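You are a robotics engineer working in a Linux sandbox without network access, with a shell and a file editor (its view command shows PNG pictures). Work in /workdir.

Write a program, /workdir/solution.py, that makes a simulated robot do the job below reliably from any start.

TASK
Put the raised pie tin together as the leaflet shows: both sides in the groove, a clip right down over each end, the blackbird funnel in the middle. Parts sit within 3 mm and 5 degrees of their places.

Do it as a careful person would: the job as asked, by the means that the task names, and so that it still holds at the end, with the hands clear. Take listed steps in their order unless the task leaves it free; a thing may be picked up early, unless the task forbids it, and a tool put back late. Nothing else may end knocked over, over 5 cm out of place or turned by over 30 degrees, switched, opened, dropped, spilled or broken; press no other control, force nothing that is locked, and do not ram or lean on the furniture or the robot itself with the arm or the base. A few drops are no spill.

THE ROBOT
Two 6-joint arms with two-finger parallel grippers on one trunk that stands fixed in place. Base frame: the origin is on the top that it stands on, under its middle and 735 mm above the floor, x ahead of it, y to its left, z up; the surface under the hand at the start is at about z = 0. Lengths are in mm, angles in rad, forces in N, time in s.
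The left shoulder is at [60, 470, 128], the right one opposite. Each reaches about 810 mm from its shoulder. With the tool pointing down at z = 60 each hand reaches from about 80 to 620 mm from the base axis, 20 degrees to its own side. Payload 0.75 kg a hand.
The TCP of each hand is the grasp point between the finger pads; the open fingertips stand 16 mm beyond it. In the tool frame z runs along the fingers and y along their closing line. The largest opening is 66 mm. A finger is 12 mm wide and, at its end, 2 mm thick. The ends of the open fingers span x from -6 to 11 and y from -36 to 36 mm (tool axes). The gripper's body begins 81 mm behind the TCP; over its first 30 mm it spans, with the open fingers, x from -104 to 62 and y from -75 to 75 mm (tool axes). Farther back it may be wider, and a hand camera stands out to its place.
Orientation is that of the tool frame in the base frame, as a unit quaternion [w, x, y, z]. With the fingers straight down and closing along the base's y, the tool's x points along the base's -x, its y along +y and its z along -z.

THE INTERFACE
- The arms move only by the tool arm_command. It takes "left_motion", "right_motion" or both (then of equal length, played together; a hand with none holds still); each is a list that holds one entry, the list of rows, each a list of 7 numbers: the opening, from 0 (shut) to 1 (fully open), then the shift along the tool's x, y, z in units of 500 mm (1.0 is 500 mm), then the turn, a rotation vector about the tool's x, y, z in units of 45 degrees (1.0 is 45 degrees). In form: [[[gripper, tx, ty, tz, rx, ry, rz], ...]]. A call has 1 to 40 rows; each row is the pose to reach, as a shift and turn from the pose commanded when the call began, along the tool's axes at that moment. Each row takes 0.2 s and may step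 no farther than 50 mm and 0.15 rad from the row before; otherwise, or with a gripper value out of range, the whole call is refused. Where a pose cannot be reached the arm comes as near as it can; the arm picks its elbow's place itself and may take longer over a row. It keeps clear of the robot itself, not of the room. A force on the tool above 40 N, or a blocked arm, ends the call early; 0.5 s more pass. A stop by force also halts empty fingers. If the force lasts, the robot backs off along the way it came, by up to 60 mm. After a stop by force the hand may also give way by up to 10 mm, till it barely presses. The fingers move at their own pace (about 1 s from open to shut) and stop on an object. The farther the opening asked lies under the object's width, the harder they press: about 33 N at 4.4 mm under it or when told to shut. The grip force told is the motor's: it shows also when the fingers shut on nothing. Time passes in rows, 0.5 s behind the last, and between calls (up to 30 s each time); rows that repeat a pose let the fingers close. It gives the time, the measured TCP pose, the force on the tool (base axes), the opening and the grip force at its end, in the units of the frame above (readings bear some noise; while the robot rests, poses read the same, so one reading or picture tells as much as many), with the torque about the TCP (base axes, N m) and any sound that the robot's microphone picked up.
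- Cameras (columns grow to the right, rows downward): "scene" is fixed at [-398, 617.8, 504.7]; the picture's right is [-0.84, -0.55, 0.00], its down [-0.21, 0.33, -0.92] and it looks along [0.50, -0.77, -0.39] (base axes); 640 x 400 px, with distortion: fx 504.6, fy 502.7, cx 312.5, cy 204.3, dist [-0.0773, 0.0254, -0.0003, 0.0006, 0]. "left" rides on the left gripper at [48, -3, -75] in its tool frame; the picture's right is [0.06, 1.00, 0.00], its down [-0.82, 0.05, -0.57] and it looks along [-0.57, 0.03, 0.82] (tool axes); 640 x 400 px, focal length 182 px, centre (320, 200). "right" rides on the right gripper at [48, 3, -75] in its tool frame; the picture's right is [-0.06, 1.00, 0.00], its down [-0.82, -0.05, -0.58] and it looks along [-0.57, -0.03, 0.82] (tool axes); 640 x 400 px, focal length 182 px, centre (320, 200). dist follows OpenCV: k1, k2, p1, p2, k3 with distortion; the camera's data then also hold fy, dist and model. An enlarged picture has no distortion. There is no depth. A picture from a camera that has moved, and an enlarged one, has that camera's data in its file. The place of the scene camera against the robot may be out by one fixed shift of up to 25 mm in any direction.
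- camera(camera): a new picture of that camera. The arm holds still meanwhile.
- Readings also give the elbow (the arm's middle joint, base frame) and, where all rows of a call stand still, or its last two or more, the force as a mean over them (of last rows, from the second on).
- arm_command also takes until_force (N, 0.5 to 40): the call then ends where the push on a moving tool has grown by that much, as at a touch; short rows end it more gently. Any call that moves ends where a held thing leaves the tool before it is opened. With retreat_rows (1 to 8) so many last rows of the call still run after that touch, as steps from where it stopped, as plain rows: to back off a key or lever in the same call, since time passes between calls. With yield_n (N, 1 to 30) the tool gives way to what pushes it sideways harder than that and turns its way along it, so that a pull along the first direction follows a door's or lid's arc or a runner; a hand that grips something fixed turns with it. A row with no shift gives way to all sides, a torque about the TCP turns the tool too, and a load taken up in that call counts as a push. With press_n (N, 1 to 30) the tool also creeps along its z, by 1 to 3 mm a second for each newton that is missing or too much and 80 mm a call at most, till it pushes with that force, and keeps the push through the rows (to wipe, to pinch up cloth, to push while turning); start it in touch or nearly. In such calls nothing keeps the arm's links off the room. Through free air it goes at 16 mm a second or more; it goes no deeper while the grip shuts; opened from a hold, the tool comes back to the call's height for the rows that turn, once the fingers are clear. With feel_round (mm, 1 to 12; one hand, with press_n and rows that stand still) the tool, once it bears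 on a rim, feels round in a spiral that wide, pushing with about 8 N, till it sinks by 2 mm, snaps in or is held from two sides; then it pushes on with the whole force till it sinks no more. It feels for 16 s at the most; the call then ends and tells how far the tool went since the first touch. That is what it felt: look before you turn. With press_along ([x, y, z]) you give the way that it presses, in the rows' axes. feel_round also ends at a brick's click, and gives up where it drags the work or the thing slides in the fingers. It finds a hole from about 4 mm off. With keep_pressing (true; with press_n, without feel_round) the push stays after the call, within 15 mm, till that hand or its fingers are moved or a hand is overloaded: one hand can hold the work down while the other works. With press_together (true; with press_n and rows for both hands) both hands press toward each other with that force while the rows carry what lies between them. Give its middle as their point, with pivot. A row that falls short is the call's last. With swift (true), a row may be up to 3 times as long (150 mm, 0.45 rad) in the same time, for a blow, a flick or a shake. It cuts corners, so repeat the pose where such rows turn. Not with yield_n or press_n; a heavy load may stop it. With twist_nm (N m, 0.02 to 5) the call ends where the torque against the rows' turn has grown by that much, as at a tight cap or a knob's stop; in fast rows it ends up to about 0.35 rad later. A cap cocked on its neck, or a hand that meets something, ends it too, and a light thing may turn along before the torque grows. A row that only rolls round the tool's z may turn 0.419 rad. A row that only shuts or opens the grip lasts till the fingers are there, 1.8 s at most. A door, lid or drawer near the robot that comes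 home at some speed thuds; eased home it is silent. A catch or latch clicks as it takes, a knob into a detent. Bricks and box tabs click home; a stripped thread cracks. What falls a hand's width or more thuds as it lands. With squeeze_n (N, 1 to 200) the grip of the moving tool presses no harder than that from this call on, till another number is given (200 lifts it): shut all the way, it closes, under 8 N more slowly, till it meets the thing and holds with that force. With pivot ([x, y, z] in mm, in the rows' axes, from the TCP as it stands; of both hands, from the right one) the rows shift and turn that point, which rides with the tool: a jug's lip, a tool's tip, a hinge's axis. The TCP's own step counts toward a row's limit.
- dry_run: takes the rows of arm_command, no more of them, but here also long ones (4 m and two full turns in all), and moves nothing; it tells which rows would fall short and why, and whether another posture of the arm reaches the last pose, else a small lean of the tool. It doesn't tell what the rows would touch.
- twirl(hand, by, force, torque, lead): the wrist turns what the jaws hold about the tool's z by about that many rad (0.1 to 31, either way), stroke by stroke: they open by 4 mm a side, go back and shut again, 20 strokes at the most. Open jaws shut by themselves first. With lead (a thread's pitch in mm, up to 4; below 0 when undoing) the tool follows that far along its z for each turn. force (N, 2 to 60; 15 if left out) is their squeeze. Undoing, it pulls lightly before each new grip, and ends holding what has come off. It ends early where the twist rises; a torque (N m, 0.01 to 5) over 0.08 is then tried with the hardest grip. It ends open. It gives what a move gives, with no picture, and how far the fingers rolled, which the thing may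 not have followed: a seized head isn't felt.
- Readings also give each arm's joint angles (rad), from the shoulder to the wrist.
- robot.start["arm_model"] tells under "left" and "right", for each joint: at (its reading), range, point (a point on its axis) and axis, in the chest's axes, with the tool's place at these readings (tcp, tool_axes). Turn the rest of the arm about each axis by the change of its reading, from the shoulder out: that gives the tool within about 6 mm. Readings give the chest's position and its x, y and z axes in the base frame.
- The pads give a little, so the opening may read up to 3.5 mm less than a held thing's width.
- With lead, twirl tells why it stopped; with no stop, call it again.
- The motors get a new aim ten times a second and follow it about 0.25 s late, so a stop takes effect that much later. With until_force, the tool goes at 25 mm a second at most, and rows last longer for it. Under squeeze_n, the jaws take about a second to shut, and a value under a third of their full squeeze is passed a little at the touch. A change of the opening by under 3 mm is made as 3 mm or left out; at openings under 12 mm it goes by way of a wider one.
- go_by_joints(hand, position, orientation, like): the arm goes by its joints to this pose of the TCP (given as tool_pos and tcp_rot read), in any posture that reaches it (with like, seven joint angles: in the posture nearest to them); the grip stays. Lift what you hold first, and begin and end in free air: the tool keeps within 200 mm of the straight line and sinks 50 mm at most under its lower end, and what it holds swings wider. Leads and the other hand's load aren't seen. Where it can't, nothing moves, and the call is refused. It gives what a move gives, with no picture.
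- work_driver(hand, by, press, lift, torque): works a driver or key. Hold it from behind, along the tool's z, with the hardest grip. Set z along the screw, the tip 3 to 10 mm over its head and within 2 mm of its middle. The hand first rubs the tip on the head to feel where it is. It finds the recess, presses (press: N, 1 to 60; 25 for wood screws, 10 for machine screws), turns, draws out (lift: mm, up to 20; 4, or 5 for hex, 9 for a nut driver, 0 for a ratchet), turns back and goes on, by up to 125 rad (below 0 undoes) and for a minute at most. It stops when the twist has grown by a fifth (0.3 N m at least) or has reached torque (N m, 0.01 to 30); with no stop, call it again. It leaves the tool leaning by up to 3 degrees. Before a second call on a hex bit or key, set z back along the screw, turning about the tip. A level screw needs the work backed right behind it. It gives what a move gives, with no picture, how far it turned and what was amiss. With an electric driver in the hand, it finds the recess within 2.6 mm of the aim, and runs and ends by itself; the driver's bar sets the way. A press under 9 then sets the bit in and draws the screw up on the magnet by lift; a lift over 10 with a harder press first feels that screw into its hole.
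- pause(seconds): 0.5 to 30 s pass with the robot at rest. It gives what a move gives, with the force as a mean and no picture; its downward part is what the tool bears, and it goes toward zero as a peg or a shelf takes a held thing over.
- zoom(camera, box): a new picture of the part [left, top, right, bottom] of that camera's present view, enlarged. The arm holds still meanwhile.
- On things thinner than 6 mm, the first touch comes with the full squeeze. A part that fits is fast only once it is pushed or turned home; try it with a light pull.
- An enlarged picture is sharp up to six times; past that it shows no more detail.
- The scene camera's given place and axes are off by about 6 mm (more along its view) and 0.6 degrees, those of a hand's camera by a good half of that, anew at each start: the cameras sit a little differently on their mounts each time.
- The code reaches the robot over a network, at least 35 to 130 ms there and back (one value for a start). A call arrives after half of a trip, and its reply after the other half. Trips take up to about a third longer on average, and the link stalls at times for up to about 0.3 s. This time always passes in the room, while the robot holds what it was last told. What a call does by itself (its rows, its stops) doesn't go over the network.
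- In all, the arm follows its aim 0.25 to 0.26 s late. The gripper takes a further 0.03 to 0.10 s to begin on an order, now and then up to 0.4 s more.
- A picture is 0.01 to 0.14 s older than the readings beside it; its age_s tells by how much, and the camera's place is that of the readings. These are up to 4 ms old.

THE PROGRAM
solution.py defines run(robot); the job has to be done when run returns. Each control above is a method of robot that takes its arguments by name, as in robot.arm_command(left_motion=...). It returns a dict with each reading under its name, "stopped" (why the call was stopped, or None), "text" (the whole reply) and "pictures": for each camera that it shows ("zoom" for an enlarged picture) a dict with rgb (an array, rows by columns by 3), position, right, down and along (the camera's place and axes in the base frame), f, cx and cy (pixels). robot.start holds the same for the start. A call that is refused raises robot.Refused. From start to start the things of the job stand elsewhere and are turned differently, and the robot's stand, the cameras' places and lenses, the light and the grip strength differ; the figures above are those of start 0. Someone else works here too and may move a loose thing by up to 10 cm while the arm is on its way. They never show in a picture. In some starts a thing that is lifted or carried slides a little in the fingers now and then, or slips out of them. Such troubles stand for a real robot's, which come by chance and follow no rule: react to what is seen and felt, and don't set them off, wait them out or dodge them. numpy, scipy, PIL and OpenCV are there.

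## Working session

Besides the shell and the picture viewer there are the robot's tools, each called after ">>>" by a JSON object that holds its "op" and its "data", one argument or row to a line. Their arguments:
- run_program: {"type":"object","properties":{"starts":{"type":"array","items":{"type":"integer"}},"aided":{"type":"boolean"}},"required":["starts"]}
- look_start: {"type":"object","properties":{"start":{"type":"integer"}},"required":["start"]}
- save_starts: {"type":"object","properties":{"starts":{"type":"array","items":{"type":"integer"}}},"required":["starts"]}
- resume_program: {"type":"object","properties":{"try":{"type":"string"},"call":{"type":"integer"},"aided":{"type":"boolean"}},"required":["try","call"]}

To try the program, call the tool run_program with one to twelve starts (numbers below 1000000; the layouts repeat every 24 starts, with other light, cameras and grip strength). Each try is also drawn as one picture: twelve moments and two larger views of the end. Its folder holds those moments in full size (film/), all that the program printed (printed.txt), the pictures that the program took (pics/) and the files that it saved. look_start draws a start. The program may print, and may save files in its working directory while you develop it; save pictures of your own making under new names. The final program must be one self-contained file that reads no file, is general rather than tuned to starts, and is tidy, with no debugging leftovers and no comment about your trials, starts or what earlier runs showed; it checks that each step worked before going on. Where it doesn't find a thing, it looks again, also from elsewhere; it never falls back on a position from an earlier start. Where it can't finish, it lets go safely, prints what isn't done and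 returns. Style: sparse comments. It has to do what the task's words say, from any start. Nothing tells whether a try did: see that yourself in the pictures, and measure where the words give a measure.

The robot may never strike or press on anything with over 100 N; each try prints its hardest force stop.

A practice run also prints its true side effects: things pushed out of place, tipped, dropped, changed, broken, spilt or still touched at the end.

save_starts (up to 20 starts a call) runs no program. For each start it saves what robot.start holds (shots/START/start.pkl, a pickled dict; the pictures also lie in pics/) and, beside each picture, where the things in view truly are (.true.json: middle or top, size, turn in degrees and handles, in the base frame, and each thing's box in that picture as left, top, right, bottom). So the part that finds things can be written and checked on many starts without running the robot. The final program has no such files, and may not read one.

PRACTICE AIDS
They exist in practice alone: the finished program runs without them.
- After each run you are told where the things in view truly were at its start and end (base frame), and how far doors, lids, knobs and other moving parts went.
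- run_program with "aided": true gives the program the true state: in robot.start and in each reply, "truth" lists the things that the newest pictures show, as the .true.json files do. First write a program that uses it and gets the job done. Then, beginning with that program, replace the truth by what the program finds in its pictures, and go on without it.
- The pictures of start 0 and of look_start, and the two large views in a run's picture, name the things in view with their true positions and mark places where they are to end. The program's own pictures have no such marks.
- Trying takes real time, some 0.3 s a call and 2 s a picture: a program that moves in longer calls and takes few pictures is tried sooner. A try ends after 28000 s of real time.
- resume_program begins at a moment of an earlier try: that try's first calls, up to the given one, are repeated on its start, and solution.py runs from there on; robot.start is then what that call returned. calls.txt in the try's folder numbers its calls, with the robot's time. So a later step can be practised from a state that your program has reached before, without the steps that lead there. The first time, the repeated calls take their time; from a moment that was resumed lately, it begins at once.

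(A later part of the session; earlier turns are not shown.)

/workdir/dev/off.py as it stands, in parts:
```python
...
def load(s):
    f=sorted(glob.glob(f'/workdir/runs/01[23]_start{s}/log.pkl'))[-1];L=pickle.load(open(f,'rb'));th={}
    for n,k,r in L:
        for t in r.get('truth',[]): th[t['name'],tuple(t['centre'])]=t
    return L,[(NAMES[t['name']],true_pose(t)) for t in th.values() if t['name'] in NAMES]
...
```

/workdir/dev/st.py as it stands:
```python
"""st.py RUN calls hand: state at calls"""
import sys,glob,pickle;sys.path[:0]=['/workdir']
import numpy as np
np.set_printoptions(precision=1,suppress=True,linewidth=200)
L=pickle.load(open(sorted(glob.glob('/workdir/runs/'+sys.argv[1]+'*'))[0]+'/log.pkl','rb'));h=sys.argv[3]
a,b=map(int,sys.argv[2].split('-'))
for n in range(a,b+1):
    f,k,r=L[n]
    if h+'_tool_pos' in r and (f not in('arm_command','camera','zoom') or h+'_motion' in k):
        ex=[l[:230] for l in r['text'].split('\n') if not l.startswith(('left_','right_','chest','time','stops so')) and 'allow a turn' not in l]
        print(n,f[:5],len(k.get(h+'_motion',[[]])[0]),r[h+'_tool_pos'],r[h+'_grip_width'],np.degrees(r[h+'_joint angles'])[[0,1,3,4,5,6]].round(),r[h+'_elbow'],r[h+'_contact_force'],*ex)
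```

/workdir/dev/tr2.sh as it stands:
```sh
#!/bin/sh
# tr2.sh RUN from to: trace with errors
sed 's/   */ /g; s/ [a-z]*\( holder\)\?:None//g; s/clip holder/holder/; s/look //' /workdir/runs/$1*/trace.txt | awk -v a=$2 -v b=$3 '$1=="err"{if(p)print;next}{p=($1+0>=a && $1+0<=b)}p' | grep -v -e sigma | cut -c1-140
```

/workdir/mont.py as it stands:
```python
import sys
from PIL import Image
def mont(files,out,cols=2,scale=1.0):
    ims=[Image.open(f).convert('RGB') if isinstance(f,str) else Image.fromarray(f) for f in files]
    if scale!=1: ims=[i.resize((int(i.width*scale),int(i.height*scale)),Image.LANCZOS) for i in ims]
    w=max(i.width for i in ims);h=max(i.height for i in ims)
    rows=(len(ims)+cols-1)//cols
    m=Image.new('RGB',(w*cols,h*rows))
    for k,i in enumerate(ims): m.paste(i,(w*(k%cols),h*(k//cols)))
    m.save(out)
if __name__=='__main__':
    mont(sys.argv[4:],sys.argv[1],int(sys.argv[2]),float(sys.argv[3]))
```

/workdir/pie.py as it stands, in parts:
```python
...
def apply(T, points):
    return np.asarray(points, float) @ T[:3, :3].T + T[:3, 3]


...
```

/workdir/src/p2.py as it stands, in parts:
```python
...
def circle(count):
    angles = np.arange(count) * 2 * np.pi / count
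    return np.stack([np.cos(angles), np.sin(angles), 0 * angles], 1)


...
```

>>> {"op": "run_program", "data": {
  "starts": [211,212,213,214,215,216,217,218,219,303,308],
  "aided": true
}}

```text
start 211: the program ran to its end; ended at 748 s after 386 calls; force stops 0; side effects: none; picture: runs/028_start211/film.png
truly, at the start (base frame, mm): pie tin base middle [188.0, 49.0, 9.0], turned 15.0 degrees; fluted tin side middle [272.0, 196.0, 38.0], turned 7.0 degrees; fluted tin side middle [242.0, -255.0, 38.0], turned 111.0 degrees; copper clip middle [46.0, -132.0, 50.0], turned -87.0 degrees; copper clip middle [49.0, -192.0, 50.0], turned -87.0 degrees; blackbird pie funnel middle [50.0, 177.0, 46.0], turned -157.0 degrees
truly, at the end (base frame, mm): pie tin base middle [188.0, 48.0, 9.0], turned 16.0 degrees; fluted tin side middle [182.0, 72.0, 42.0], turned 16.0 degrees; fluted tin side middle [195.0, 24.0, 42.0], turned -164.0 degrees; copper clip middle [274.0, 72.0, 63.0], turned 18.0 degrees; copper clip middle [102.0, 24.0, 63.0], turned -164.0 degrees; blackbird pie funnel middle [189.0, 47.0, 57.0], turned -166.0 degrees; clip holder middle [46.0, -162.0, 33.0], turned -87.0 degrees
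the first side: exp: put it down

start 212: the program ran to its end; ended at 809 s after 394 calls; force stops 0; side effects: none; picture: runs/028_start212/film.png
truly, at the start (base frame, mm): pie tin base middle [186.0, -6.0, 9.0], turned 49.0 degrees; fluted tin side middle [106.0, 265.0, 38.0], turned 146.0 degrees; fluted tin side middle [290.0, -353.0, 38.0], turned 29.0 degrees; copper clip middle [32.0, -272.0, 50.0], turned -68.0 degrees; copper clip middle [55.0, -328.0, 50.0], turned -68.0 degrees; blackbird pie funnel middle [-5.0, -127.0, 46.0], turned -121.0 degrees; clip holder middle [44.0, -300.0, 33.0], turned -68.0 degrees; leaflet middle [437.0, -24.0, 133.0], turned -89.0 degrees
truly, at the end (base frame, mm): pie tin base middle [187.0, -6.0, 9.0], turned 49.0 degrees; fluted tin side middle [205.0, -22.0, 42.0], turned -131.0 degrees; fluted tin side middle [168.0, 11.0, 42.0], turned 49.0 degrees; copper clip middle [128.0, -73.0, 63.0], turned -130.0 degrees; copper clip middle [246.0, 63.0, 63.0], turned 48.0 degrees; blackbird pie funnel middle [187.0, -5.0, 57.0], turned -131.0 degrees; clip holder middle [43.0, -300.0, 33.0], turned -68.0 degrees; dowel arm middle [150.0, 800.0, 22.0], turned 0.0 degrees
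the first side: exp: dropped

start 213: the program ran to its end; ended at 693 s after 331 calls; force stops 0; side effects: none; picture: runs/028_start213/film.png
truly, at the start (base frame, mm): pie tin base middle [183.0, -56.0, 9.0], turned -84.0 degrees; fluted tin side middle [196.0, 315.0, 38.0], turned 30.0 degrees; fluted tin side middle [272.0, -340.0, 38.0], turned 92.0 degrees; copper clip middle [9.0, -188.0, 50.0], turned -85.0 degrees; copper clip middle [14.0, -248.0, 50.0], turned -85.0 degrees; blackbird pie funnel middle [120.0, 96.0, 46.0], turned 93.0 degrees; leaflet middle [486.0, 48.0, 133.0], turned -96.0 degrees
truly, at the end (base frame, mm): pie tin base middle [194.0, -55.0, 9.0], turned -85.0 degrees; fluted tin side middle [193.0, -56.0, 49.0], turned 96.0 degrees; fluted tin side middle [272.0, -340.0, 38.0], turned 92.0 degrees; copper clip middle [9.0, -188.0, 50.0], turned -85.0 degrees; copper clip middle [14.0, -248.0, 50.0], turned -85.0 degrees; blackbird pie funnel middle [194.0, -55.0, 57.0], turned 95.0 degrees; clip holder middle [11.0, -218.0, 33.0], turned -85.0 degrees
the first side: exp: dropped
the first side: the right hand stopped: out of reach
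the first side: the right hand stopped: out of reach
the first side: can't find the side
the first side: can't find the side
the first side: can't find the side
the first side: can't find the side
Not done: the first side, the second side, the first clip, the second clip

start 214: the program ran to its end; ended at 235 s after 103 calls; force stops 0; side effects: none; picture: runs/028_start214/film.png
truly, at the start (base frame, mm): pie tin base middle [156.0, -37.0, 9.0], turned -77.0 degrees; fluted tin side middle [132.0, 197.0, 38.0], turned -84.0 degrees; fluted tin side middle [263.0, -287.0, 38.0], turned -100.0 degrees; copper clip middle [14.0, -102.0, 50.0], turned -94.0 degrees; copper clip middle [9.0, -162.0, 50.0], turned -94.0 degrees; blackbird pie funnel middle [-22.0, 130.0, 46.0], turned 39.0 degrees; leaflet middle [455.0, 61.0, 133.0], turned -83.0 degrees
truly, at the end (base frame, mm): pie tin base middle [156.0, -37.0, 9.0], turned -77.0 degrees; fluted tin side middle [132.0, 197.0, 38.0], turned -84.0 degrees; fluted tin side middle [220.0, -191.0, 25.0], turned -31.0 degrees; copper clip middle [14.0, -102.0, 50.0], turned -94.0 degrees; copper clip middle [9.0, -162.0, 50.0], turned -94.0 degrees; blackbird pie funnel middle [156.0, -37.0, 57.0], turned 102.0 degrees
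the first side: exp: dropped
the first side: no hand can move the side
the first side: no hand can move the side
the first side: no hand can move the side
the first side: no hand can move the side
the first side: no hand can move the side
the first side: no hand can move the side
Not done: the first side, the second side, the first clip, the second clip

start 215: the program ran to its end; ended at 476 s after 234 calls; force stops 0; side effects: none; picture: runs/028_start215/film.png
truly, at the start (base frame, mm): pie tin base middle [203.0, 114.0, 9.0], turned 69.0 degrees; fluted tin side middle [300.0, 364.0, 38.0], turned -155.0 degrees; fluted tin side middle [260.0, -233.0, 38.0], turned 56.0 degrees; copper clip middle [69.0, -156.0, 50.0], turned -110.0 degrees; copper clip middle [49.0, -212.0, 50.0], turned -110.0 degrees; blackbird pie funnel middle [34.0, 315.0, 46.0], turned 6.0 degrees; leaflet middle [501.0, -12.0, 133.0], turned -80.0 degrees; clip holder middle [59.0, -184.0, 33.0], turned -110.0 degrees
truly, at the end (base frame, mm): pie tin base middle [203.0, 115.0, 9.0], turned 69.0 degrees; fluted tin side middle [180.0, 124.0, 42.0], turned 69.0 degrees; fluted tin side middle [234.0, -214.0, 25.0], turned 60.0 degrees; copper clip middle [69.0, -156.0, 50.0], turned -110.0 degrees; copper clip middle [49.0, -212.0, 50.0], turned -110.0 degrees; blackbird pie funnel middle [203.0, 115.0, 57.0], turned 72.0 degrees; clip holder middle [59.0, -184.0, 33.0], turned -110.0 degrees
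the second side: exp: dropped
the second side: no hand can move the side
the second side: no hand can move the side
the second side: no hand can move the side
the second side: no hand can move the side
the second side: no hand can move the side
the second side: no hand can move the side
Not done: the second side, the first clip, the second clip

start 216: the program ran to its end; ended at 804 s after 405 calls; force stops 0; side effects: none; picture: runs/028_start216/film.png
truly, at the start (base frame, mm): pie tin base middle [195.0, -79.0, 9.0], turned 46.0 degrees; fluted tin side middle [225.0, 254.0, 38.0], turned 112.0 degrees; fluted tin side middle [241.0, -387.0, 38.0], turned 82.0 degrees; copper clip middle [12.0, -254.0, 50.0], turned -85.0 degrees; copper clip middle [16.0, -313.0, 50.0], turned -85.0 degrees; blackbird pie funnel middle [114.0, 181.0, 46.0], turned -60.0 degrees; leaflet middle [487.0, -97.0, 133.0], turned -84.0 degrees
truly, at the end (base frame, mm): pie tin base middle [195.0, -81.0, 9.0], turned 46.0 degrees; fluted tin side middle [178.0, -63.0, 42.0], turned 46.0 degrees; fluted tin side middle [213.0, -97.0, 42.0], turned -134.0 degrees; copper clip middle [133.0, -145.0, 63.0], turned -134.0 degrees; copper clip middle [258.0, -16.0, 63.0], turned -134.0 degrees; blackbird pie funnel middle [195.0, -81.0, 57.0], turned 46.0 degrees; clip holder middle [14.0, -283.0, 33.0], turned -85.0 degrees; leaflet middle [487.0, -97.0, 133.0], turned -84.0 degrees
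the first side: exp: dropped

start 217: the program ran to its end; ended at 334 s after 147 calls; force stops 0; side effects: none; picture: runs/028_start217/film.png
truly, at the start (base frame, mm): pie tin base middle [192.0, -72.0, 9.0], turned -31.0 degrees; fluted tin side middle [122.0, 303.0, 38.0], turned 51.0 degrees; fluted tin side middle [244.0, -338.0, 38.0], turned -55.0 degrees; copper clip middle [92.0, -271.0, 50.0], turned -77.0 degrees; copper clip middle [106.0, -329.0, 50.0], turned -77.0 degrees; blackbird pie funnel middle [22.0, 123.0, 46.0], turned 103.0 degrees; clip holder middle [99.0, -300.0, 33.0], turned -77.0 degrees
truly, at the end (base frame, mm): pie tin base middle [193.0, -71.0, 9.0], turned -31.0 degrees; fluted tin side middle [135.0, 243.0, 25.0], turned 30.0 degrees; fluted tin side middle [181.0, -92.0, 42.0], turned 150.0 degrees; copper clip middle [92.0, -271.0, 50.0], turned -77.0 degrees; copper clip middle [106.0, -329.0, 50.0], turned -77.0 degrees; blackbird pie funnel middle [193.0, -71.0, 57.0], turned 151.0 degrees; clip holder middle [99.0, -300.0, 33.0], turned -77.0 degrees
the second side: exp: dropped
the second side: no hand can move the side
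the second side: no hand can move the side
the second side: no hand can move the side
the second side: no hand can move the side
the second side: no hand can move the side
the second side: no hand can move the side
Not done: the second side, the first clip, the second clip

start 218: the program ran to its end; ended at 275 s after 107 calls; force stops 0; side effects: none; picture: runs/028_start218/film.png
truly, at the start (base frame, mm): pie tin base middle [252.0, -57.0, 9.0], turned -27.0 degrees; fluted tin side middle [182.0, 149.0, 38.0], turned -6.0 degrees; fluted tin side middle [255.0, -292.0, 38.0], turned 35.0 degrees; copper clip middle [46.0, -173.0, 50.0], turned -119.0 degrees; blackbird pie funnel middle [47.0, 225.0, 46.0], turned 107.0 degrees; clip holder middle [60.0, -147.0, 33.0], turned -119.0 degrees
truly, at the end (base frame, mm): pie tin base middle [252.0, -58.0, 9.0], turned -27.0 degrees; fluted tin side middle [191.0, 172.0, 25.0], turned -12.0 degrees; fluted tin side middle [255.0, -292.0, 38.0], turned 35.0 degrees; copper clip middle [75.0, -120.0, 50.0], turned -119.0 degrees; copper clip middle [46.0, -173.0, 50.0], turned -119.0 degrees; blackbird pie funnel middle [253.0, -59.0, 57.0], turned -25.0 degrees; clip holder middle [60.0, -147.0, 33.0], turned -119.0 degrees
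the first side: exp: dropped
the first side: no hand can move the side
the first side: no hand can move the side
the first side: no hand can move the side
the first side: no hand can move the side
the first side: no hand can move the side
the first side: no hand can move the side
Not done: the first side, the second side, the first clip, the second clip

start 219: the program ran to its end; ended at 916 s after 455 calls; force stops 0; side effects: none; picture: runs/028_start219/film.png
truly, at the start (base frame, mm): pie tin base middle [143.0, 24.0, 9.0], turned -88.0 degrees; fluted tin side middle [242.0, 297.0, 38.0], turned -71.0 degrees; fluted tin side middle [233.0, -200.0, 38.0], turned -76.0 degrees; copper clip middle [75.0, -181.0, 50.0], turned -114.0 degrees; blackbird pie funnel middle [34.0, 84.0, 46.0], turned -105.0 degrees; clip holder middle [63.0, -209.0, 33.0], turned -114.0 degrees
truly, at the end (base frame, mm): pie tin base middle [144.0, 25.0, 9.0], turned -88.0 degrees; fluted tin side middle [119.0, 25.0, 42.0], turned 92.0 degrees; fluted tin side middle [168.0, 27.0, 42.0], turned -88.0 degrees; copper clip middle [147.0, -62.0, 63.0], turned -88.0 degrees; blackbird pie funnel middle [144.0, 26.0, 57.0], turned -89.0 degrees; clip holder middle [63.0, -209.0, 33.0], turned -113.0 degrees
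the funnel: exp: put it down

start 303: the program ran to its end; ended at 927 s after 434 calls; force stops 0; side effects: none; picture: runs/028_start303/film.png
truly, at the start (base frame, mm): pie tin base middle [179.0, 4.0, 9.0], turned 85.0 degrees; fluted tin side middle [339.0, 322.0, 38.0], turned -14.0 degrees; fluted tin side middle [258.0, -249.0, 38.0], turned -97.0 degrees; copper clip middle [95.0, -202.0, 50.0], turned -114.0 degrees; copper clip middle [71.0, -257.0, 50.0], turned -114.0 degrees; blackbird pie funnel middle [173.0, 187.0, 46.0], turned 103.0 degrees; leaflet middle [483.0, -93.0, 133.0], turned -76.0 degrees; clip holder middle [83.0, -229.0, 33.0], turned -114.0 degrees
truly, at the end (base frame, mm): pie tin base middle [179.0, 4.0, 9.0], turned 85.0 degrees; fluted tin side middle [204.0, 1.0, 42.0], turned -95.0 degrees; fluted tin side middle [154.0, 6.0, 42.0], turned 85.0 degrees; copper clip middle [187.0, 92.0, 63.0], turned -95.0 degrees; copper clip middle [171.0, -85.0, 63.0], turned -94.0 degrees; blackbird pie funnel middle [179.0, 3.0, 57.0], turned -93.0 degrees; clip holder middle [83.0, -229.0, 33.0], turned -114.0 degrees; leaflet middle [483.0, -93.0, 133.0], turned -76.0 degrees
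the second side: can't make out the side
the second side: can't make out the side
the second side: can't make out the side

start 308: the program ran to its end; ended at 731 s after 350 calls; force stops 0; side effects: none; picture: runs/028_start308/film.png
truly, at the start (base frame, mm): pie tin base middle [186.0, -6.0, 9.0], turned 49.0 degrees; fluted tin side middle [106.0, 265.0, 38.0], turned 146.0 degrees; fluted tin side middle [290.0, -352.0, 38.0], turned 29.0 degrees; copper clip middle [32.0, -272.0, 50.0], turned -68.0 degrees; copper clip middle [55.0, -328.0, 50.0], turned -68.0 degrees; blackbird pie funnel middle [-5.0, -127.0, 46.0], turned -121.0 degrees; leaflet middle [437.0, -24.0, 133.0], turned -89.0 degrees; clip holder middle [44.0, -300.0, 33.0], turned -68.0 degrees
truly, at the end (base frame, mm): pie tin base middle [186.0, -6.0, 9.0], turned 49.0 degrees; fluted tin side middle [205.0, -22.0, 42.0], turned -131.0 degrees; fluted tin side middle [168.0, 10.0, 42.0], turned 49.0 degrees; copper clip middle [128.0, -72.0, 63.0], turned -132.0 degrees; copper clip middle [245.0, 61.0, 63.0], turned 49.0 degrees; blackbird pie funnel middle [186.0, -6.0, 57.0], turned -131.0 degrees; clip holder middle [44.0, -300.0, 33.0], turned -67.0 degrees
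```

```bash
cd /workdir; cat solution.py | head -3; cd dev; python ev.py 028; grep -n "TROUBLE\|exp:" ../runs/028_start{212,213,216,303,219}/trace.txt | cut -c9-120
```

```text
import sys;sys.path[:0]=['/workdir/dev']
from exp_drop import run
211 C+(-0.7,-0.6,0|2,0) C-(0.7,0.6,0|0,0) F(0.7,-1.2,0|-2,0) S+(0.8,0.2,0|0,0) S-(0.1,-0.5,0|0,0)
212 C+(0.8,0.7,0|-1,0) C-(0.7,0.6,0|1,0) F(0.8,0.7,0|0,0) S+(0.4,1.0,0|0,0) S-(-0.3,0.4,0|0,0)
213 F(0.0,0.0,0|0,0) S-(1.8,-0.8,0|2,1)
214 F(0.0,0.0,0|-1,0)
215 F(0.0,0.0,0|3,0) S+(0.2,0.2,0|0,0)
216 C+(0.5,-0.2,0|0,0) C-(0.9,0.1,0|0,0) F(0.0,0.0,0|0,0) S+(1.1,0.2,0|0,0) S-(1.0,0.4,0|0,0)
217 F(0.0,0.0,0|2,0) S-(0.5,0.3,0|1,0)
218 F(1.3,-0.4,0|2,0)
219 C+(-2.9,-0.0,0|0,0) C-(-1.1,-0.8,0|2,0) F(-1.0,0.0,0|-1,0) S+(-1.2,-0.4,0|0,0) S-(-0.9,-0.5,0|0,0)
303 C+(-1.6,-0.3,0|0,0) C-(0.6,0.2,0|1,0) F(-1.0,-0.1,0|2,0) S+(-0.2,0.6,0|0,0) S-(-0.8,-0.7,0|0,0)
308 C+(-0.7,-0.6,0|0,0) C-(2.1,0.5,0|-1,0) F(0.0,0.0,0|0,0) S+(0.3,-0.4,0|0,0) S-(0.4,-0.3,0|0,0)
028_start212/trace.txt:60: 81 exp: tip 45 True
028_start212/trace.txt:61: 85 TROUBLE exp: dropped
028_start213/trace.txt:117:132 exp: tip 45 True
028_start213/trace.txt:118:136 TROUBLE exp: dropped
028_start213/trace.txt:119:140 TROUBLE the right hand stopped: out of reach
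028_start213/trace.txt:120:144 TROUBLE the right hand stopped: out of reach
028_start213/trace.txt:124:189 TROUBLE can't find the side
028_start213/trace.txt:128:235 TROUBLE can't find the side
028_start213/trace.txt:132:281 TROUBLE can't find the side
028_start213/trace.txt:136:329 TROUBLE can't find the side
028_start216/trace.txt:72: 86 exp: tip 45 True
028_start216/trace.txt:73: 90 TROUBLE exp: dropped
028_start303/trace.txt:125:143 TROUBLE can't make out the side
028_start303/trace.txt:145:156 TROUBLE can't make out the side
028_start303/trace.txt:192:225 TROUBLE can't make out the side
028_start219/trace.txt:21: 35 TROUBLE exp: put it down
```

```bash
cd /workdir/dev; grep -n "clip" ../runs/028_start219/trace.txt | grep -v "look\|err" | sed 's/   */ /g' | cut -c1-130; grep -n "result\|pressed\|midway" ../runs/028_start219/trace.txt | sed 's/   */ /g'| cut -c1-110 | head -30
```

```text
1: 16 searched [-600. 704.] 8 [('base', True), ('clip holder', True), ('side', True), ('side', True), ('leaflet', True), ('funnel'
169:211 clip right [-3. 0. 66.] 0 base
233:272 result clip [-1.5 -0.1 0.8 0.1 -0.1 0.1]
234:272 clip right [ 2. 0. 67.] -16 base
313:357 result clip [ 0.7 0.2 0.8 -0.3 0.2 0.5]
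323:362 result clip [-2.1 -0.4 0.8 -0.1 -0.6 1.2]
336:370 result clip [-2. -0.6 0.7 -0.1 -0.5 1.1]
337:370 clip right [-3. 0. 66.] 0 base
383:409 result clip [-2.5 -0.3 0.4 -0.2 -0.1 0.4]
393:414 result clip [-2.4 -0.3 0.3 -0.3 -0.3 1.1]
394:414 clip right [-4. 0. 66.] 8 base
440:453 result clip [-1.4 -0. 0.6 0.1 -0.4 0.5]
71:112 pressed 0.1 [ 0.1 0.1 0.2 0. -0. -0.3]
77:119 result funnel [ 0.4 -0.3 -0. 0. -0.3 -1.7]
119:158 pressed -0.2 [-0.6 0.5 -0.1 -0. 0.5 0.2]
123:163 result side [-0.7 0.1 0. -0. 0.1 0.9]
161:204 pressed 0.2 [-0.4 0.5 0.2 -0.3 0.3 -0.5]
168:211 result side [ 0.2 -0.1 0. -0. -0.1 -0.2]
219:257 midway [-2.7 0.1 24.3]
226:265 pressed 2.0 [-1.4 -0.1 1.2 0.2 0.3 0.2]
233:272 result clip [-1.5 -0.1 0.8 0.1 -0.1 0.1]
286:329 midway [ 0.7 -0.4 23.6]
306:350 pressed 1.9 [ 2.2 0. 1.1 -0.3 -3.6 0.3]
313:357 result clip [ 0.7 0.2 0.8 -0.3 0.2 0.5]
323:362 result clip [-2.1 -0.4 0.8 -0.1 -0.6 1.2]
336:370 result clip [-2. -0.6 0.7 -0.1 -0.5 1.1]
367:393 midway [ 0.6 -1.5 7. 0.6 -0.1 -0.1] [ 1.4 -1.2 -0.9 -0.5 -0.2 -2.2] [-0.4 -0.1 -0.1 -0. -0.1 -0.5]
376:402 pressed 1.8 [-2.9 0.4 0.9 0.6 1.9 -0. ]
383:409 result clip [-2.5 -0.3 0.4 -0.2 -0.1 0.4]
393:414 result clip [-2.4 -0.3 0.3 -0.3 -0.3 1.1]
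424:437 midway [ 0.3 -0.1 6.2 0.1 0.1 0. ] [ 0.6 0.4 -0. -0.1 0. -1.9] [-0.4 -0.3 -0. 0. -0. 0.6]
433:446 pressed 2.1 [-0.9 0.1 1.3 0.2 1.3 -0.2]
440:453 result clip [-1.4 -0. 0.6 0.1 -0.4 0.5]
```

```bash
cd /workdir/dev; sh tr2.sh 028_start303 115 232 | grep -v " down "
```

```text
116 right 249 side:True si41/45s1
 err side[ 1.3 2.7 -0.5 0.8]t0
118 right 182 side:True si35/39s2
 err side[ 1.3 2.6 -0.5 0.8]t0
119 settle 1 [[-0.1, -0.3, 0.7]]
120 gripped 2.6 [ 0.5 0.1 1.1 0. -0. 0. ]
122 right 182 side:True si14/17s2
 err side[ 1.2 1.4 -1. 1.5]t0
122 lifted 2.6 [ 1.6 0.7 0.1 0.2 -1. 1.5]
122 deliver base [0. 0. 4.]
133 right 182 side:True si7/17s1 si9/20s0 si12/24s1 si16/24s2 si11/20s2 si9/22s2
 err side[0.2 1.9 0.9 1.6]t2 base[-0.2 2. -0.5 0.7]t0
135 left 316 base:True side:True side:False si25/99s1 si20/104s1 si52/124s1 si53/125s2 si9/111s3 si15/90s2
 err side[-0.9 1.1 0.7 1.6]t2 base[-0.5 2. -0.5 0.6]t0
137 left 435 base:True side:True si32/132s0 si27/135s2 si71/131s0 si71/132s2 si20/123s2 si17/110s2
 err side[-0.9 0.1 0.6 1.6]t2 base[-0.6 1.8 -0.5 0.5]t0
139 left 497 base:True side:True si33/109s2 si43/121s1 si27/106s1 si21/95s2 si22/95s3 si7/76s3
 err side[-2. 0.2 0.5 2.6]t2 base[-0.7 1.7 -0.5 0.5]t0
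141 left 454 base:True side:True si32/130s1 si37/136s1 si74/134s0 si73/133s2 si14/112s1 si13/109s1
 err side[-2. 0.2 0.5 2.6]t2 base[-0.7 1.6 -0.5 0.5]t0
143 left 780 base:True side:True si35/119s1 si29/128s2 si61/121s0 si61/121s2 si16/99s1 si14/90s1
 err side[-2.1 0.2 0.4 2.6]t2 base[-0.8 1.6 -0.5 0.5]t0
143 TROUBLE can't make out the side
143 deliver base [0. 0. 4.]
146 right 182 base:True side:True si7/18s1 si8/18s0 si11/18s1 si11/18s1 si11/18s1 si10/17s1
 err side[-0.7 2.2 1.2 2.2]t2 base[-0.8 1.6 -0.5 0.5]t0
148 left 318 base:True side:True si26/100s1 si26/106s2 si53/120s1 si51/119s3 si13/110s3 si21/103s2
 err side[ 0.3 0.2 -1.9 2.3]t1 base[-0.9 1.6 -0.5 0.4]t0
150 left 440 base:True side:True si36/134s2 si26/136s1 si68/131s0 si67/132s3 si18/119s3 si14/110s1
 err side[ 0.3 0.2 -2.9 2.2]t1 base[-0.9 1.5 -0.5 0.4]t0
152 left 488 base:True side:True side:False si29/122s3 si25/125s3 si40/111s0 si23/100s1 si16/83s3 si3/73s1
 err side[ 1.3 -1. -3. 2.2]t1 base[-0.8 1.3 -0.5 0.4]t0
154 left 772 base:True side:True si27/126s2 si28/141s2 si33/124s1 si73/136s3 si25/111s1 si20/103s1
 err side[ 1.3 -1. -4. 2.2]t1 base[-0.9 1.2 -0.5 0.4]t0
156 left 522 base:True side:True si46/140s2 si17/138s2 si75/137s1 si75/137s4 si5/109s3 si8/106s1
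 err side[ 1.3 -1. -5. 2.2]t1 base[-0.9 1.3 -0.5 0.3]t0
156 TROUBLE can't make out the side
195 searched [-648. 656.] 8 [('side', True)] si42/54s2 si80/112s1 si66/76s2 si42/54s1 si80/112s1 si42/54s1
195 side right [ 0. 48. 72.] -8 base
198 reviewed si77/87s1 si75/76s1 fu75/100s1 fu75/100s1 cl70/77s1 cl30/32s2
199 right 276 side:True si77/77s1
 err side[ 1.2 2.1 -0.5 0.4]t0
203 right 253 side:True si44/46s1
 err side[ 1.2 2.1 -0.5 0.4]t0
205 right 182 side:True si38/42s0
 err side[ 1.1 2.2 -0.5 0.4]t0
206 settle 1 [[0.3, 0.1, 0.5]]
207 gripped 2.9 [ 0.2 0.3 0.8 -0. 0. -0. ]
209 right 182 side:True si18/22s1 si13/20s1 si11/17s1 si13/19s1 si13/20s1 si13/19s1
 err side[ 1.7 1.3 -2. 2.6]t1
209 lifted 2.9 [ 1.6 0.3 0.1 0.2 -1.9 1.5]
209 deliver base [0. 0. 4.]
215 right 182 side:True si11/21s0 si12/24s1 si4/33s4 si11/22s2 si8/19s2 si10/33s2
 err side[ 0.8 0.3 -1.3 3.3]t2 base[-1. 1.1 -0.5 0.4]t0
217 left 315 base:True side:True si27/104s1 si19/100s1 si52/115s1 si52/115s3 si9/95s2 si11/97s2
 err side[-0.2 -0.7 -1.3 3.3]t1 base[-1. 1.2 -0.5 0.3]t0
219 left 440 base:True side:True si44/134s1 si28/135s2 si67/134s0 si66/134s3 si9/121s1 si9/109s1
 err side[-0.2 -0.7 -1.3 3.3]t1 base[-1. 1.2 -0.5 0.3]t0
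221 left 526 base:True side:True si34/139s1 si34/145s2 si71/135s1 si70/135s3 si8/118s3 si15/107s2
 err side[-1.2 -0.7 -1.3 3.3]t1 base[-1. 1.2 -0.5 0.3]t0
223 left 769 base:True side:True si35/122s1 si42/131s2 si66/123s0 si64/122s3 si18/99s1 si13/91s1
 err side[-1.2 -1.7 -1.4 3.3]t1 base[-0.9 1.2 -0.5 0.3]t0
225 left 326 base:True side:True side:False si39/111s1 si33/115s1 si51/103s0 si53/103s3 si13/92s2 si13/77s2
 err side[-1.1 -1.7 -1.3 3.3]t1 base[-0.9 1.2 -0.5 0.3]t0
225 TROUBLE can't make out the side
225 deliver base [0. 0. 4.]
229 right 182 side:True si12/22s1 si15/22s1 si13/21s0 si4/17s2 si8/22s3 si8/30s4
 err side[ 0.2 -0. -0.7 2.8]t1 base[-0.9 1.2 -0.5 0.3]t0
231 left 318 base:True side:True side:True si28/105s3 si66/118s3 si53/129s2 si32/117s2 si36/114s2 si25/98s1
 err side[-0.5 -0.1 -0.4 1. ]t1 base[-0.9 1.2 -0.5 0.3]t0
```

```bash
cd /workdir/dev; cat sf.py; python st.py 028_start303 120-158 right | cut -c1-150 | head -30; python - <<'EOF'
import pickle
L=pickle.load(open('/workdir/runs/028_start303/log.pkl','rb'))
for i in list(range(116,160))+list(range(195,232)):
    n,k,r=L[i]
    if n in('zoom','camera'):
        e=[e for e in r['truth'] if 'side' in e['name']]
        print(i,n,round(r['time_s']) if 'time_s' in r else '',[(*map(int,x['centre']),x['yaw'],x['tilt']) for x in e if abs(x['centre'][2]-42)>1 or abs(x['centre'][0]-180)>40],end=';')
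EOF
```

```text
"""sf.py RUN [first last] [name]: montage of the fits of a run -> /tmp/m.png"""
from off import *
d=sorted(glob.glob('/workdir/runs/'+sys.argv[1]+'*'))[-1];L=pickle.load(open(d+'/log.pkl','rb'));F=pickle.load(open(d+'/fits.pkl','rb'))
calls=[int(a) for a in sys.argv[2].split(',')] if ',' in sys.argv[2] else range(*[int(a)+k for k,a in enumerate(sys.argv[2].split('-'))])
sc=float(sys.argv[3]) if len(sys.argv)>3 else .75
ims=[]
for n in calls:
    if n>=len(L) or L[n][0] not in('camera','zoom'): continue
    p=list(L[n][2]['pictures'].values())[0];im=p['rgb'].copy();last={}
    for f in F:
        if f[0]==n: last[f[1],tuple((f[2][:3,3]/40).round())]=f
    for _,name,T,pts,ok,good,su,*_ in last.values():
        P=apply(T,pts);u=P[:,:2]/P[:,2:]*p['f']+[p['cx']-.5,p['cy']-.5]
        for x,o in zip(u,ok): cv2.circle(im,tuple((x*16).astype(int)),26,((0,255,0) if good else (255,255,0)) if o else (255,0,0),-1,cv2.LINE_AA,4)
    cv2.putText(im,f"{n} {L[n][1]['camera'][0]}",(4,22),0,.8,(255,0,255),2);ims.append(im)
mont(ims,'/tmp/m.png',min(len(ims),int(1920/640/sc)),sc)
120 arm_c 4 [286.9, -232.1, 75.1] 2.6 [ 52.   6. 114. -10.  67. 137.] [114.9, -400.1, 421.1] [0.0, 1.6, 5.1]
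121 arm_c 8 [286.9, -233.2, 96.4] 2.6 [ 52.   4. 112. -10.  71. 136.] [109.1, -406.9, 423.1] [-0.4, -0.7, -5.4]
123 arm_c 15 [279.8, -198.7, 108.0] 2.6 [ 57.   4. 109. -10.  69. 105.] [103.9, -404.0, 422.9] [-3.6, -4.3, -2.4]
124 arm_c 18 [241.8, -178.6, 117.9] 2.6 [ 63.  -1. 113.  -9.  65.  59.] [84.9, -422.1, 429.0] [4.0, 6.3, 0.0]
125 arm_c 20 [209.9, -205.7, 119.5] 2.6 [ 62. -10. 123.  -3.  62.  -0.] [62.9, -464.0, 434.1] [1.3, 4.3, -0.9]
126 arm_c 23 [218.6, -249.2, 117.7] 2.6 [ 52. -13. 126.   4.  66. -71.] [54.0, -476.9, 434.3] [0.8, 1.0, 1.1]
127 arm_c 22 [262.8, -270.3, 117.4] 2.6 [  43.   -6.  119.    2.   73. -135.] [80.9, -449.9, 433.0] [-3.7, -2.6, -2.5]
128 arm_c 15 [222.8, -242.3, 120.0] 2.6 [  52.   -8.  120.    4.   72. -119.] [69.8, -457.1, 432.8] [3.8, 2.9, -1.0]
129 arm_c 14 [164.4, -196.6, 122.5] 2.6 [ 66.  -8. 120.   5.  69. -85.] [66.0, -455.8, 433.8] [-1.5, -5.6, -2.9]
130 arm_c 13 [126.6, -135.9, 125.5] 2.6 [ 77.  -2. 112.   3.  67. -57.] [71.0, -422.1, 429.9] [-0.6, -5.3, -2.4]
131 arm_c 13 [91.5, -83.8, 110.4] 2.6 [ 85.   6. 105.   1.  63. -25.] [67.9, -378.9, 420.1] [1.3, -5.4, -2.0]
132 arm_c 12 [108.4, -14.1, 109.2] 2.6 [ 84.  19.  88.  -1.  68. -18.] [75.0, -319.0, 393.1] [-0.8, -7.4, -1.6]
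145 arm_c 4 [107.9, -12.3, 109.9] 2.6 [ 84.  19.  87.  -1.  68. -17.] [75.0, -317.9, 393.0] [0.3, 0.2, -3.8]
158 arm_c 13 [111.1, -91.5, 112.2] 2.6 [ 81.   5. 106.   2.  64. -38.] [72.9, -384.0, 421.0] [0.4, 5.1, -1.0]
116 zoom  [(258, -249, 38, -97.0, 0)];118 camera  [(258, -249, 38, -97.0, 0)];122 camera  [(258, -249, 59, -99.0, 0)];133 camera  [(125, 7, 71, 84.0, 2)];135 zoom  [(126, 8, 71, 84.0, 2)];137 zoom  [(126, 9, 71, 84.0, 2)];139 zoom  [(127, 9, 71, 83.0, 2)];141 zoom  [(127, 9, 71, 83.0, 2)];143 zoom  [(127, 9, 71, 83.0, 2)];146 camera  [(125, 9, 71, 83.0, 2)];148 zoom  [(124, 11, 74, 83.0, 1)];150 zoom  [(124, 11, 75, 83.0, 1)];152 zoom  [(123, 12, 75, 83.0, 1)];154 zoom  [(123, 12, 76, 83.0, 1)];156 zoom  [(123, 12, 77, 83.0, 1)];195 camera  [(281, -189, 38, 95.0, 0)];198 camera  [(281, -189, 38, 95.0, 0)];199 zoom  [(281, -189, 38, 95.0, 0)];203 zoom  [(281, -189, 38, 95.0, 0)];205 camera  [(281, -189, 38, 95.0, 0)];209 camera  [(278, -192, 58, 91.0, 1)];215 camera  [(122, 9, 73, 82.0, 2)];217 zoom  [(123, 10, 73, 82.0, 1)];219 zoom  [(123, 10, 73, 82.0, 1)];221 zoom  [(124, 10, 73, 82.0, 1)];223 zoom  [(124, 11, 73, 82.0, 1)];225 zoom  [(124, 11, 73, 82.0, 1)];229 camera  [(124, 11, 74, 83.0, 1)];231 zoom  [(124, 11, 76, 83.0, 1)];
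```

```bash
cd /workdir/dev; cat > sb.py <<'EOF'
"""sb.py RUN calls name [scale]: best-count fit of each picture -> /tmp/m.png"""
from off import *
d=sorted(glob.glob('/workdir/runs/'+sys.argv[1]+'*'))[-1];L=pickle.load(open(d+'/log.pkl','rb'));F=pickle.load(open(d+'/fits.pkl','rb'))
calls=[int(a) for a in sys.argv[2].split(',')];sc=float(sys.argv[4]) if len(sys.argv)>4 else 1;ims=[]
for n in calls:
    p=list(L[n][2]['pictures'].values())[0];im=p['rgb'].copy();fs=[f for f in F if f[0]==n and f[1]==sys.argv[3]][-int(sys.argv[5]) if len(sys.argv)>5 else 0:]
    if fs:
        _,name,T,pts,ok,good,su,*_=max(fs,key=lambda f:f[4].sum());P=apply(T,pts);u=P[:,:2]/P[:,2:]*p['f']+[p['cx']-.5,p['cy']-.5]
        for x,o in zip(u,ok): cv2.circle(im,tuple((x*16).astype(int)),20,((0,255,0) if good else (255,255,0)) if o else (255,0,0),-1,cv2.LINE_AA,4)
    cv2.putText(im,f"{n} {L[n][1]['camera'][0]}",(4,22),0,.8,(255,0,255),2);ims.append(im)
mont(ims,'/tmp/m.png',min(len(ims),2),sc)
EOF
python sb.py 028_start303 133,137,141,143 side 1 6 && echo ok
```

```text
ok
```

View /tmp/m.png

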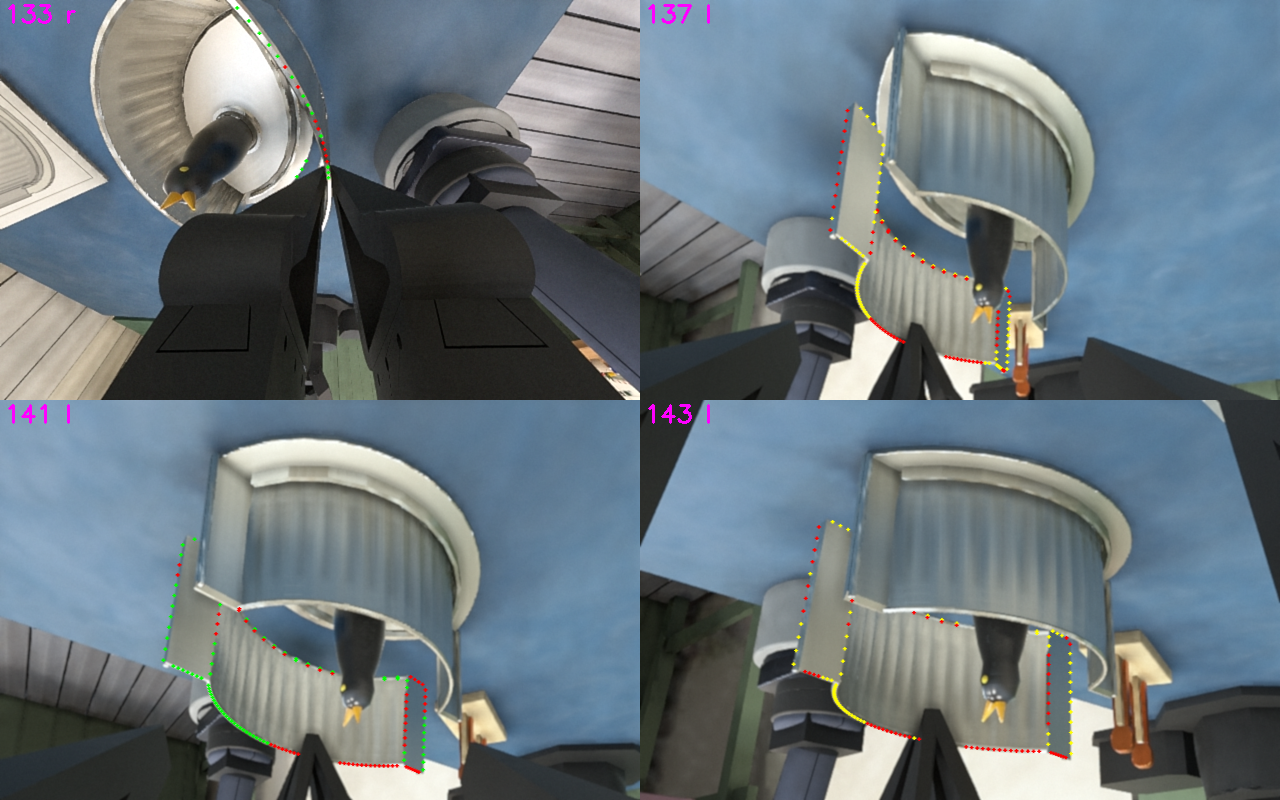

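```bash
cd /workdir/dev; python - <<'EOF'
import pickle,numpy as np
L=pickle.load(open('/workdir/runs/028_start303/log.pkl','rb'))
for i in list(range(131,159)):
    n,k,r=L[i]
    print(i,n[:4],[x[0] for x in k if 'motion' in x],r.get('time_s'),r.get('right_tool_pos'),r.get('right_tcp_rot'),r.get('right_grip_width'),r.get('right_contact_force')) if 'right_tool_pos' in r else print(i,n,list(r),end=';') if i<137 else None
EOF
```

```text
131 arm_ ['r'] 276.2 [91.5, -83.8, 110.4] [-0.036, 0.819, -0.572, -0.026] 2.6 [1.3, -5.4, -2.0]
132 arm_ ['r'] 279.2 [108.4, -14.1, 109.2] [-0.043, 0.777, -0.627, -0.021] 2.6 [-0.8, -7.4, -1.6]
133 camera ['stopped', 'text', 'taken', 'truth', 'pictures'];134 arm_ ['l'] 287.3 [109.1, -12.9, 109.9] [-0.044, 0.777, -0.628, -0.021] 2.6 [-0.5, -4.1, -0.9]
135 zoom ['stopped', 'text', '1.74 times; it has an f, cx and cy of its own', 'truth', 'pictures'];136 arm_ ['l'] 291.7 [109.4, -12.5, 109.9] [-0.045, 0.777, -0.628, -0.022] 2.6 [-0.9, -2.9, -0.4]
138 arm_ ['l'] 296.3 [109.7, -12.2, 109.9] [-0.045, 0.776, -0.629, -0.022] 2.6 [0.0, -2.4, -1.5]
140 arm_ ['l'] 301.4 [109.9, -12.0, 109.9] [-0.045, 0.776, -0.629, -0.022] 2.6 [-0.5, -2.2, -1.0]
142 arm_ ['l'] 306.3 [110.1, -11.8, 109.8] [-0.045, 0.776, -0.629, -0.022] 2.6 [0.4, -1.9, -1.0]
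144 arm_ ['l'] 313.8 [110.2, -11.6, 109.8] [-0.045, 0.776, -0.629, -0.022] 2.6 [-0.2, -0.2, -1.0]
145 arm_ ['r'] 315.1 [107.9, -12.3, 109.9] [-0.043, 0.775, -0.63, -0.024] 2.6 [0.3, 0.2, -3.8]
147 arm_ ['l'] 323.4 [106.9, -10.9, 112.4] [-0.046, 0.776, -0.629, -0.026] 2.6 [0.6, 1.7, -3.4]
149 arm_ ['l'] 327.6 [107.0, -10.3, 113.4] [-0.047, 0.775, -0.629, -0.026] 2.6 [0.3, 2.6, -3.0]
151 arm_ ['l'] 332.2 [106.5, -10.1, 114.0] [-0.047, 0.775, -0.629, -0.027] 2.6 [0.4, 3.8, -2.2]
153 arm_ ['l'] 337.2 [106.1, -9.9, 114.7] [-0.048, 0.775, -0.629, -0.027] 2.6 [0.9, 2.6, -2.2]
155 arm_ ['l'] 342.0 [105.9, -9.8, 115.2] [-0.049, 0.775, -0.629, -0.028] 2.6 [-0.4, 1.9, -2.2]
157 arm_ ['l'] 349.7 [105.6, -9.7, 115.9] [-0.049, 0.775, -0.629, -0.029] 2.6 [0.5, 1.9, -2.2]
158 arm_ ['r'] 355.6 [111.1, -91.5, 112.2] [-0.032, 0.859, -0.511, -0.029] 2.6 [0.4, 5.1, -1.0]
```

```bash
cd /workdir/dev; cat > cr.py <<'EOF'
"""creep of a resting, holding arm between its own commands"""
import pickle,numpy as np,glob,sys
for d in sorted(sum((glob.glob(f'/workdir/runs/{a}*') for a in sys.argv[1:]),[])):
    L=pickle.load(open(d+'/log.pkl','rb'));last={};cur={};out=[]
    for n,k,r in L:
        if 'right_tool_pos' not in r: continue
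        for h in('left','right'):
            p=np.array(r[h+'_tool_pos'])
            if h+'_motion' in k or k.get('hand')==h or h not in last:
                if h in cur and r[h+'_grip_width']<40: out.append(cur[h])
                last[h]=p;cur.pop(h,None)
            else: cur[h]=np.linalg.norm(p-last[h])
    print(d.split('start')[-1],'%.1f/%.1f'%(np.median(out),max(out)),end=' | ')
EOF
python cr.py 024 028; python - <<'EOF'
import pickle
L=pickle.load(open('/workdir/runs/028_start303/log.pkl','rb'))
print({k:v for k,v in L[135][2]['pictures']['zoom'].items() if k!='rgb'});print(L[133][2]['text'][:300])
EOF
```

```text
83 0.7/2.7 | 84 0.4/2.3 | 85 0.4/2.0 | 86 0.6/3.5 | 87 0.5/2.3 | 88 0.5/2.4 | 89 0.4/1.8 | 90 0.6/1.9 | 91 0.7/2.8 | 92 0.4/3.0 | 93 1.7/3.1 | 94 0.3/2.5 | 211 0.4/1.6 | 212 0.7/3.7 | 213 0.5/3.9 | 214 0.6/1.0 | 215 0.7/1.7 | 216 0.5/3.0 | 217 0.7/2.5 | 218 0.8/1.6 | 219 0.3/2.7 | 303 0.5/6.9 | 308 0.4/3.8 | {'position': array([282. , 137.2, 168.6]), 'right': array([ 0.7256, -0.687 , -0.0385]), 'down': array([-0.1354, -0.1974,  0.971 ]), 'along': array([-0.6747, -0.6993, -0.2362]), 'f': 315.7, 'cx': 342.6, 'cy': 347.8, 'age_s': 0.034}
taken
```

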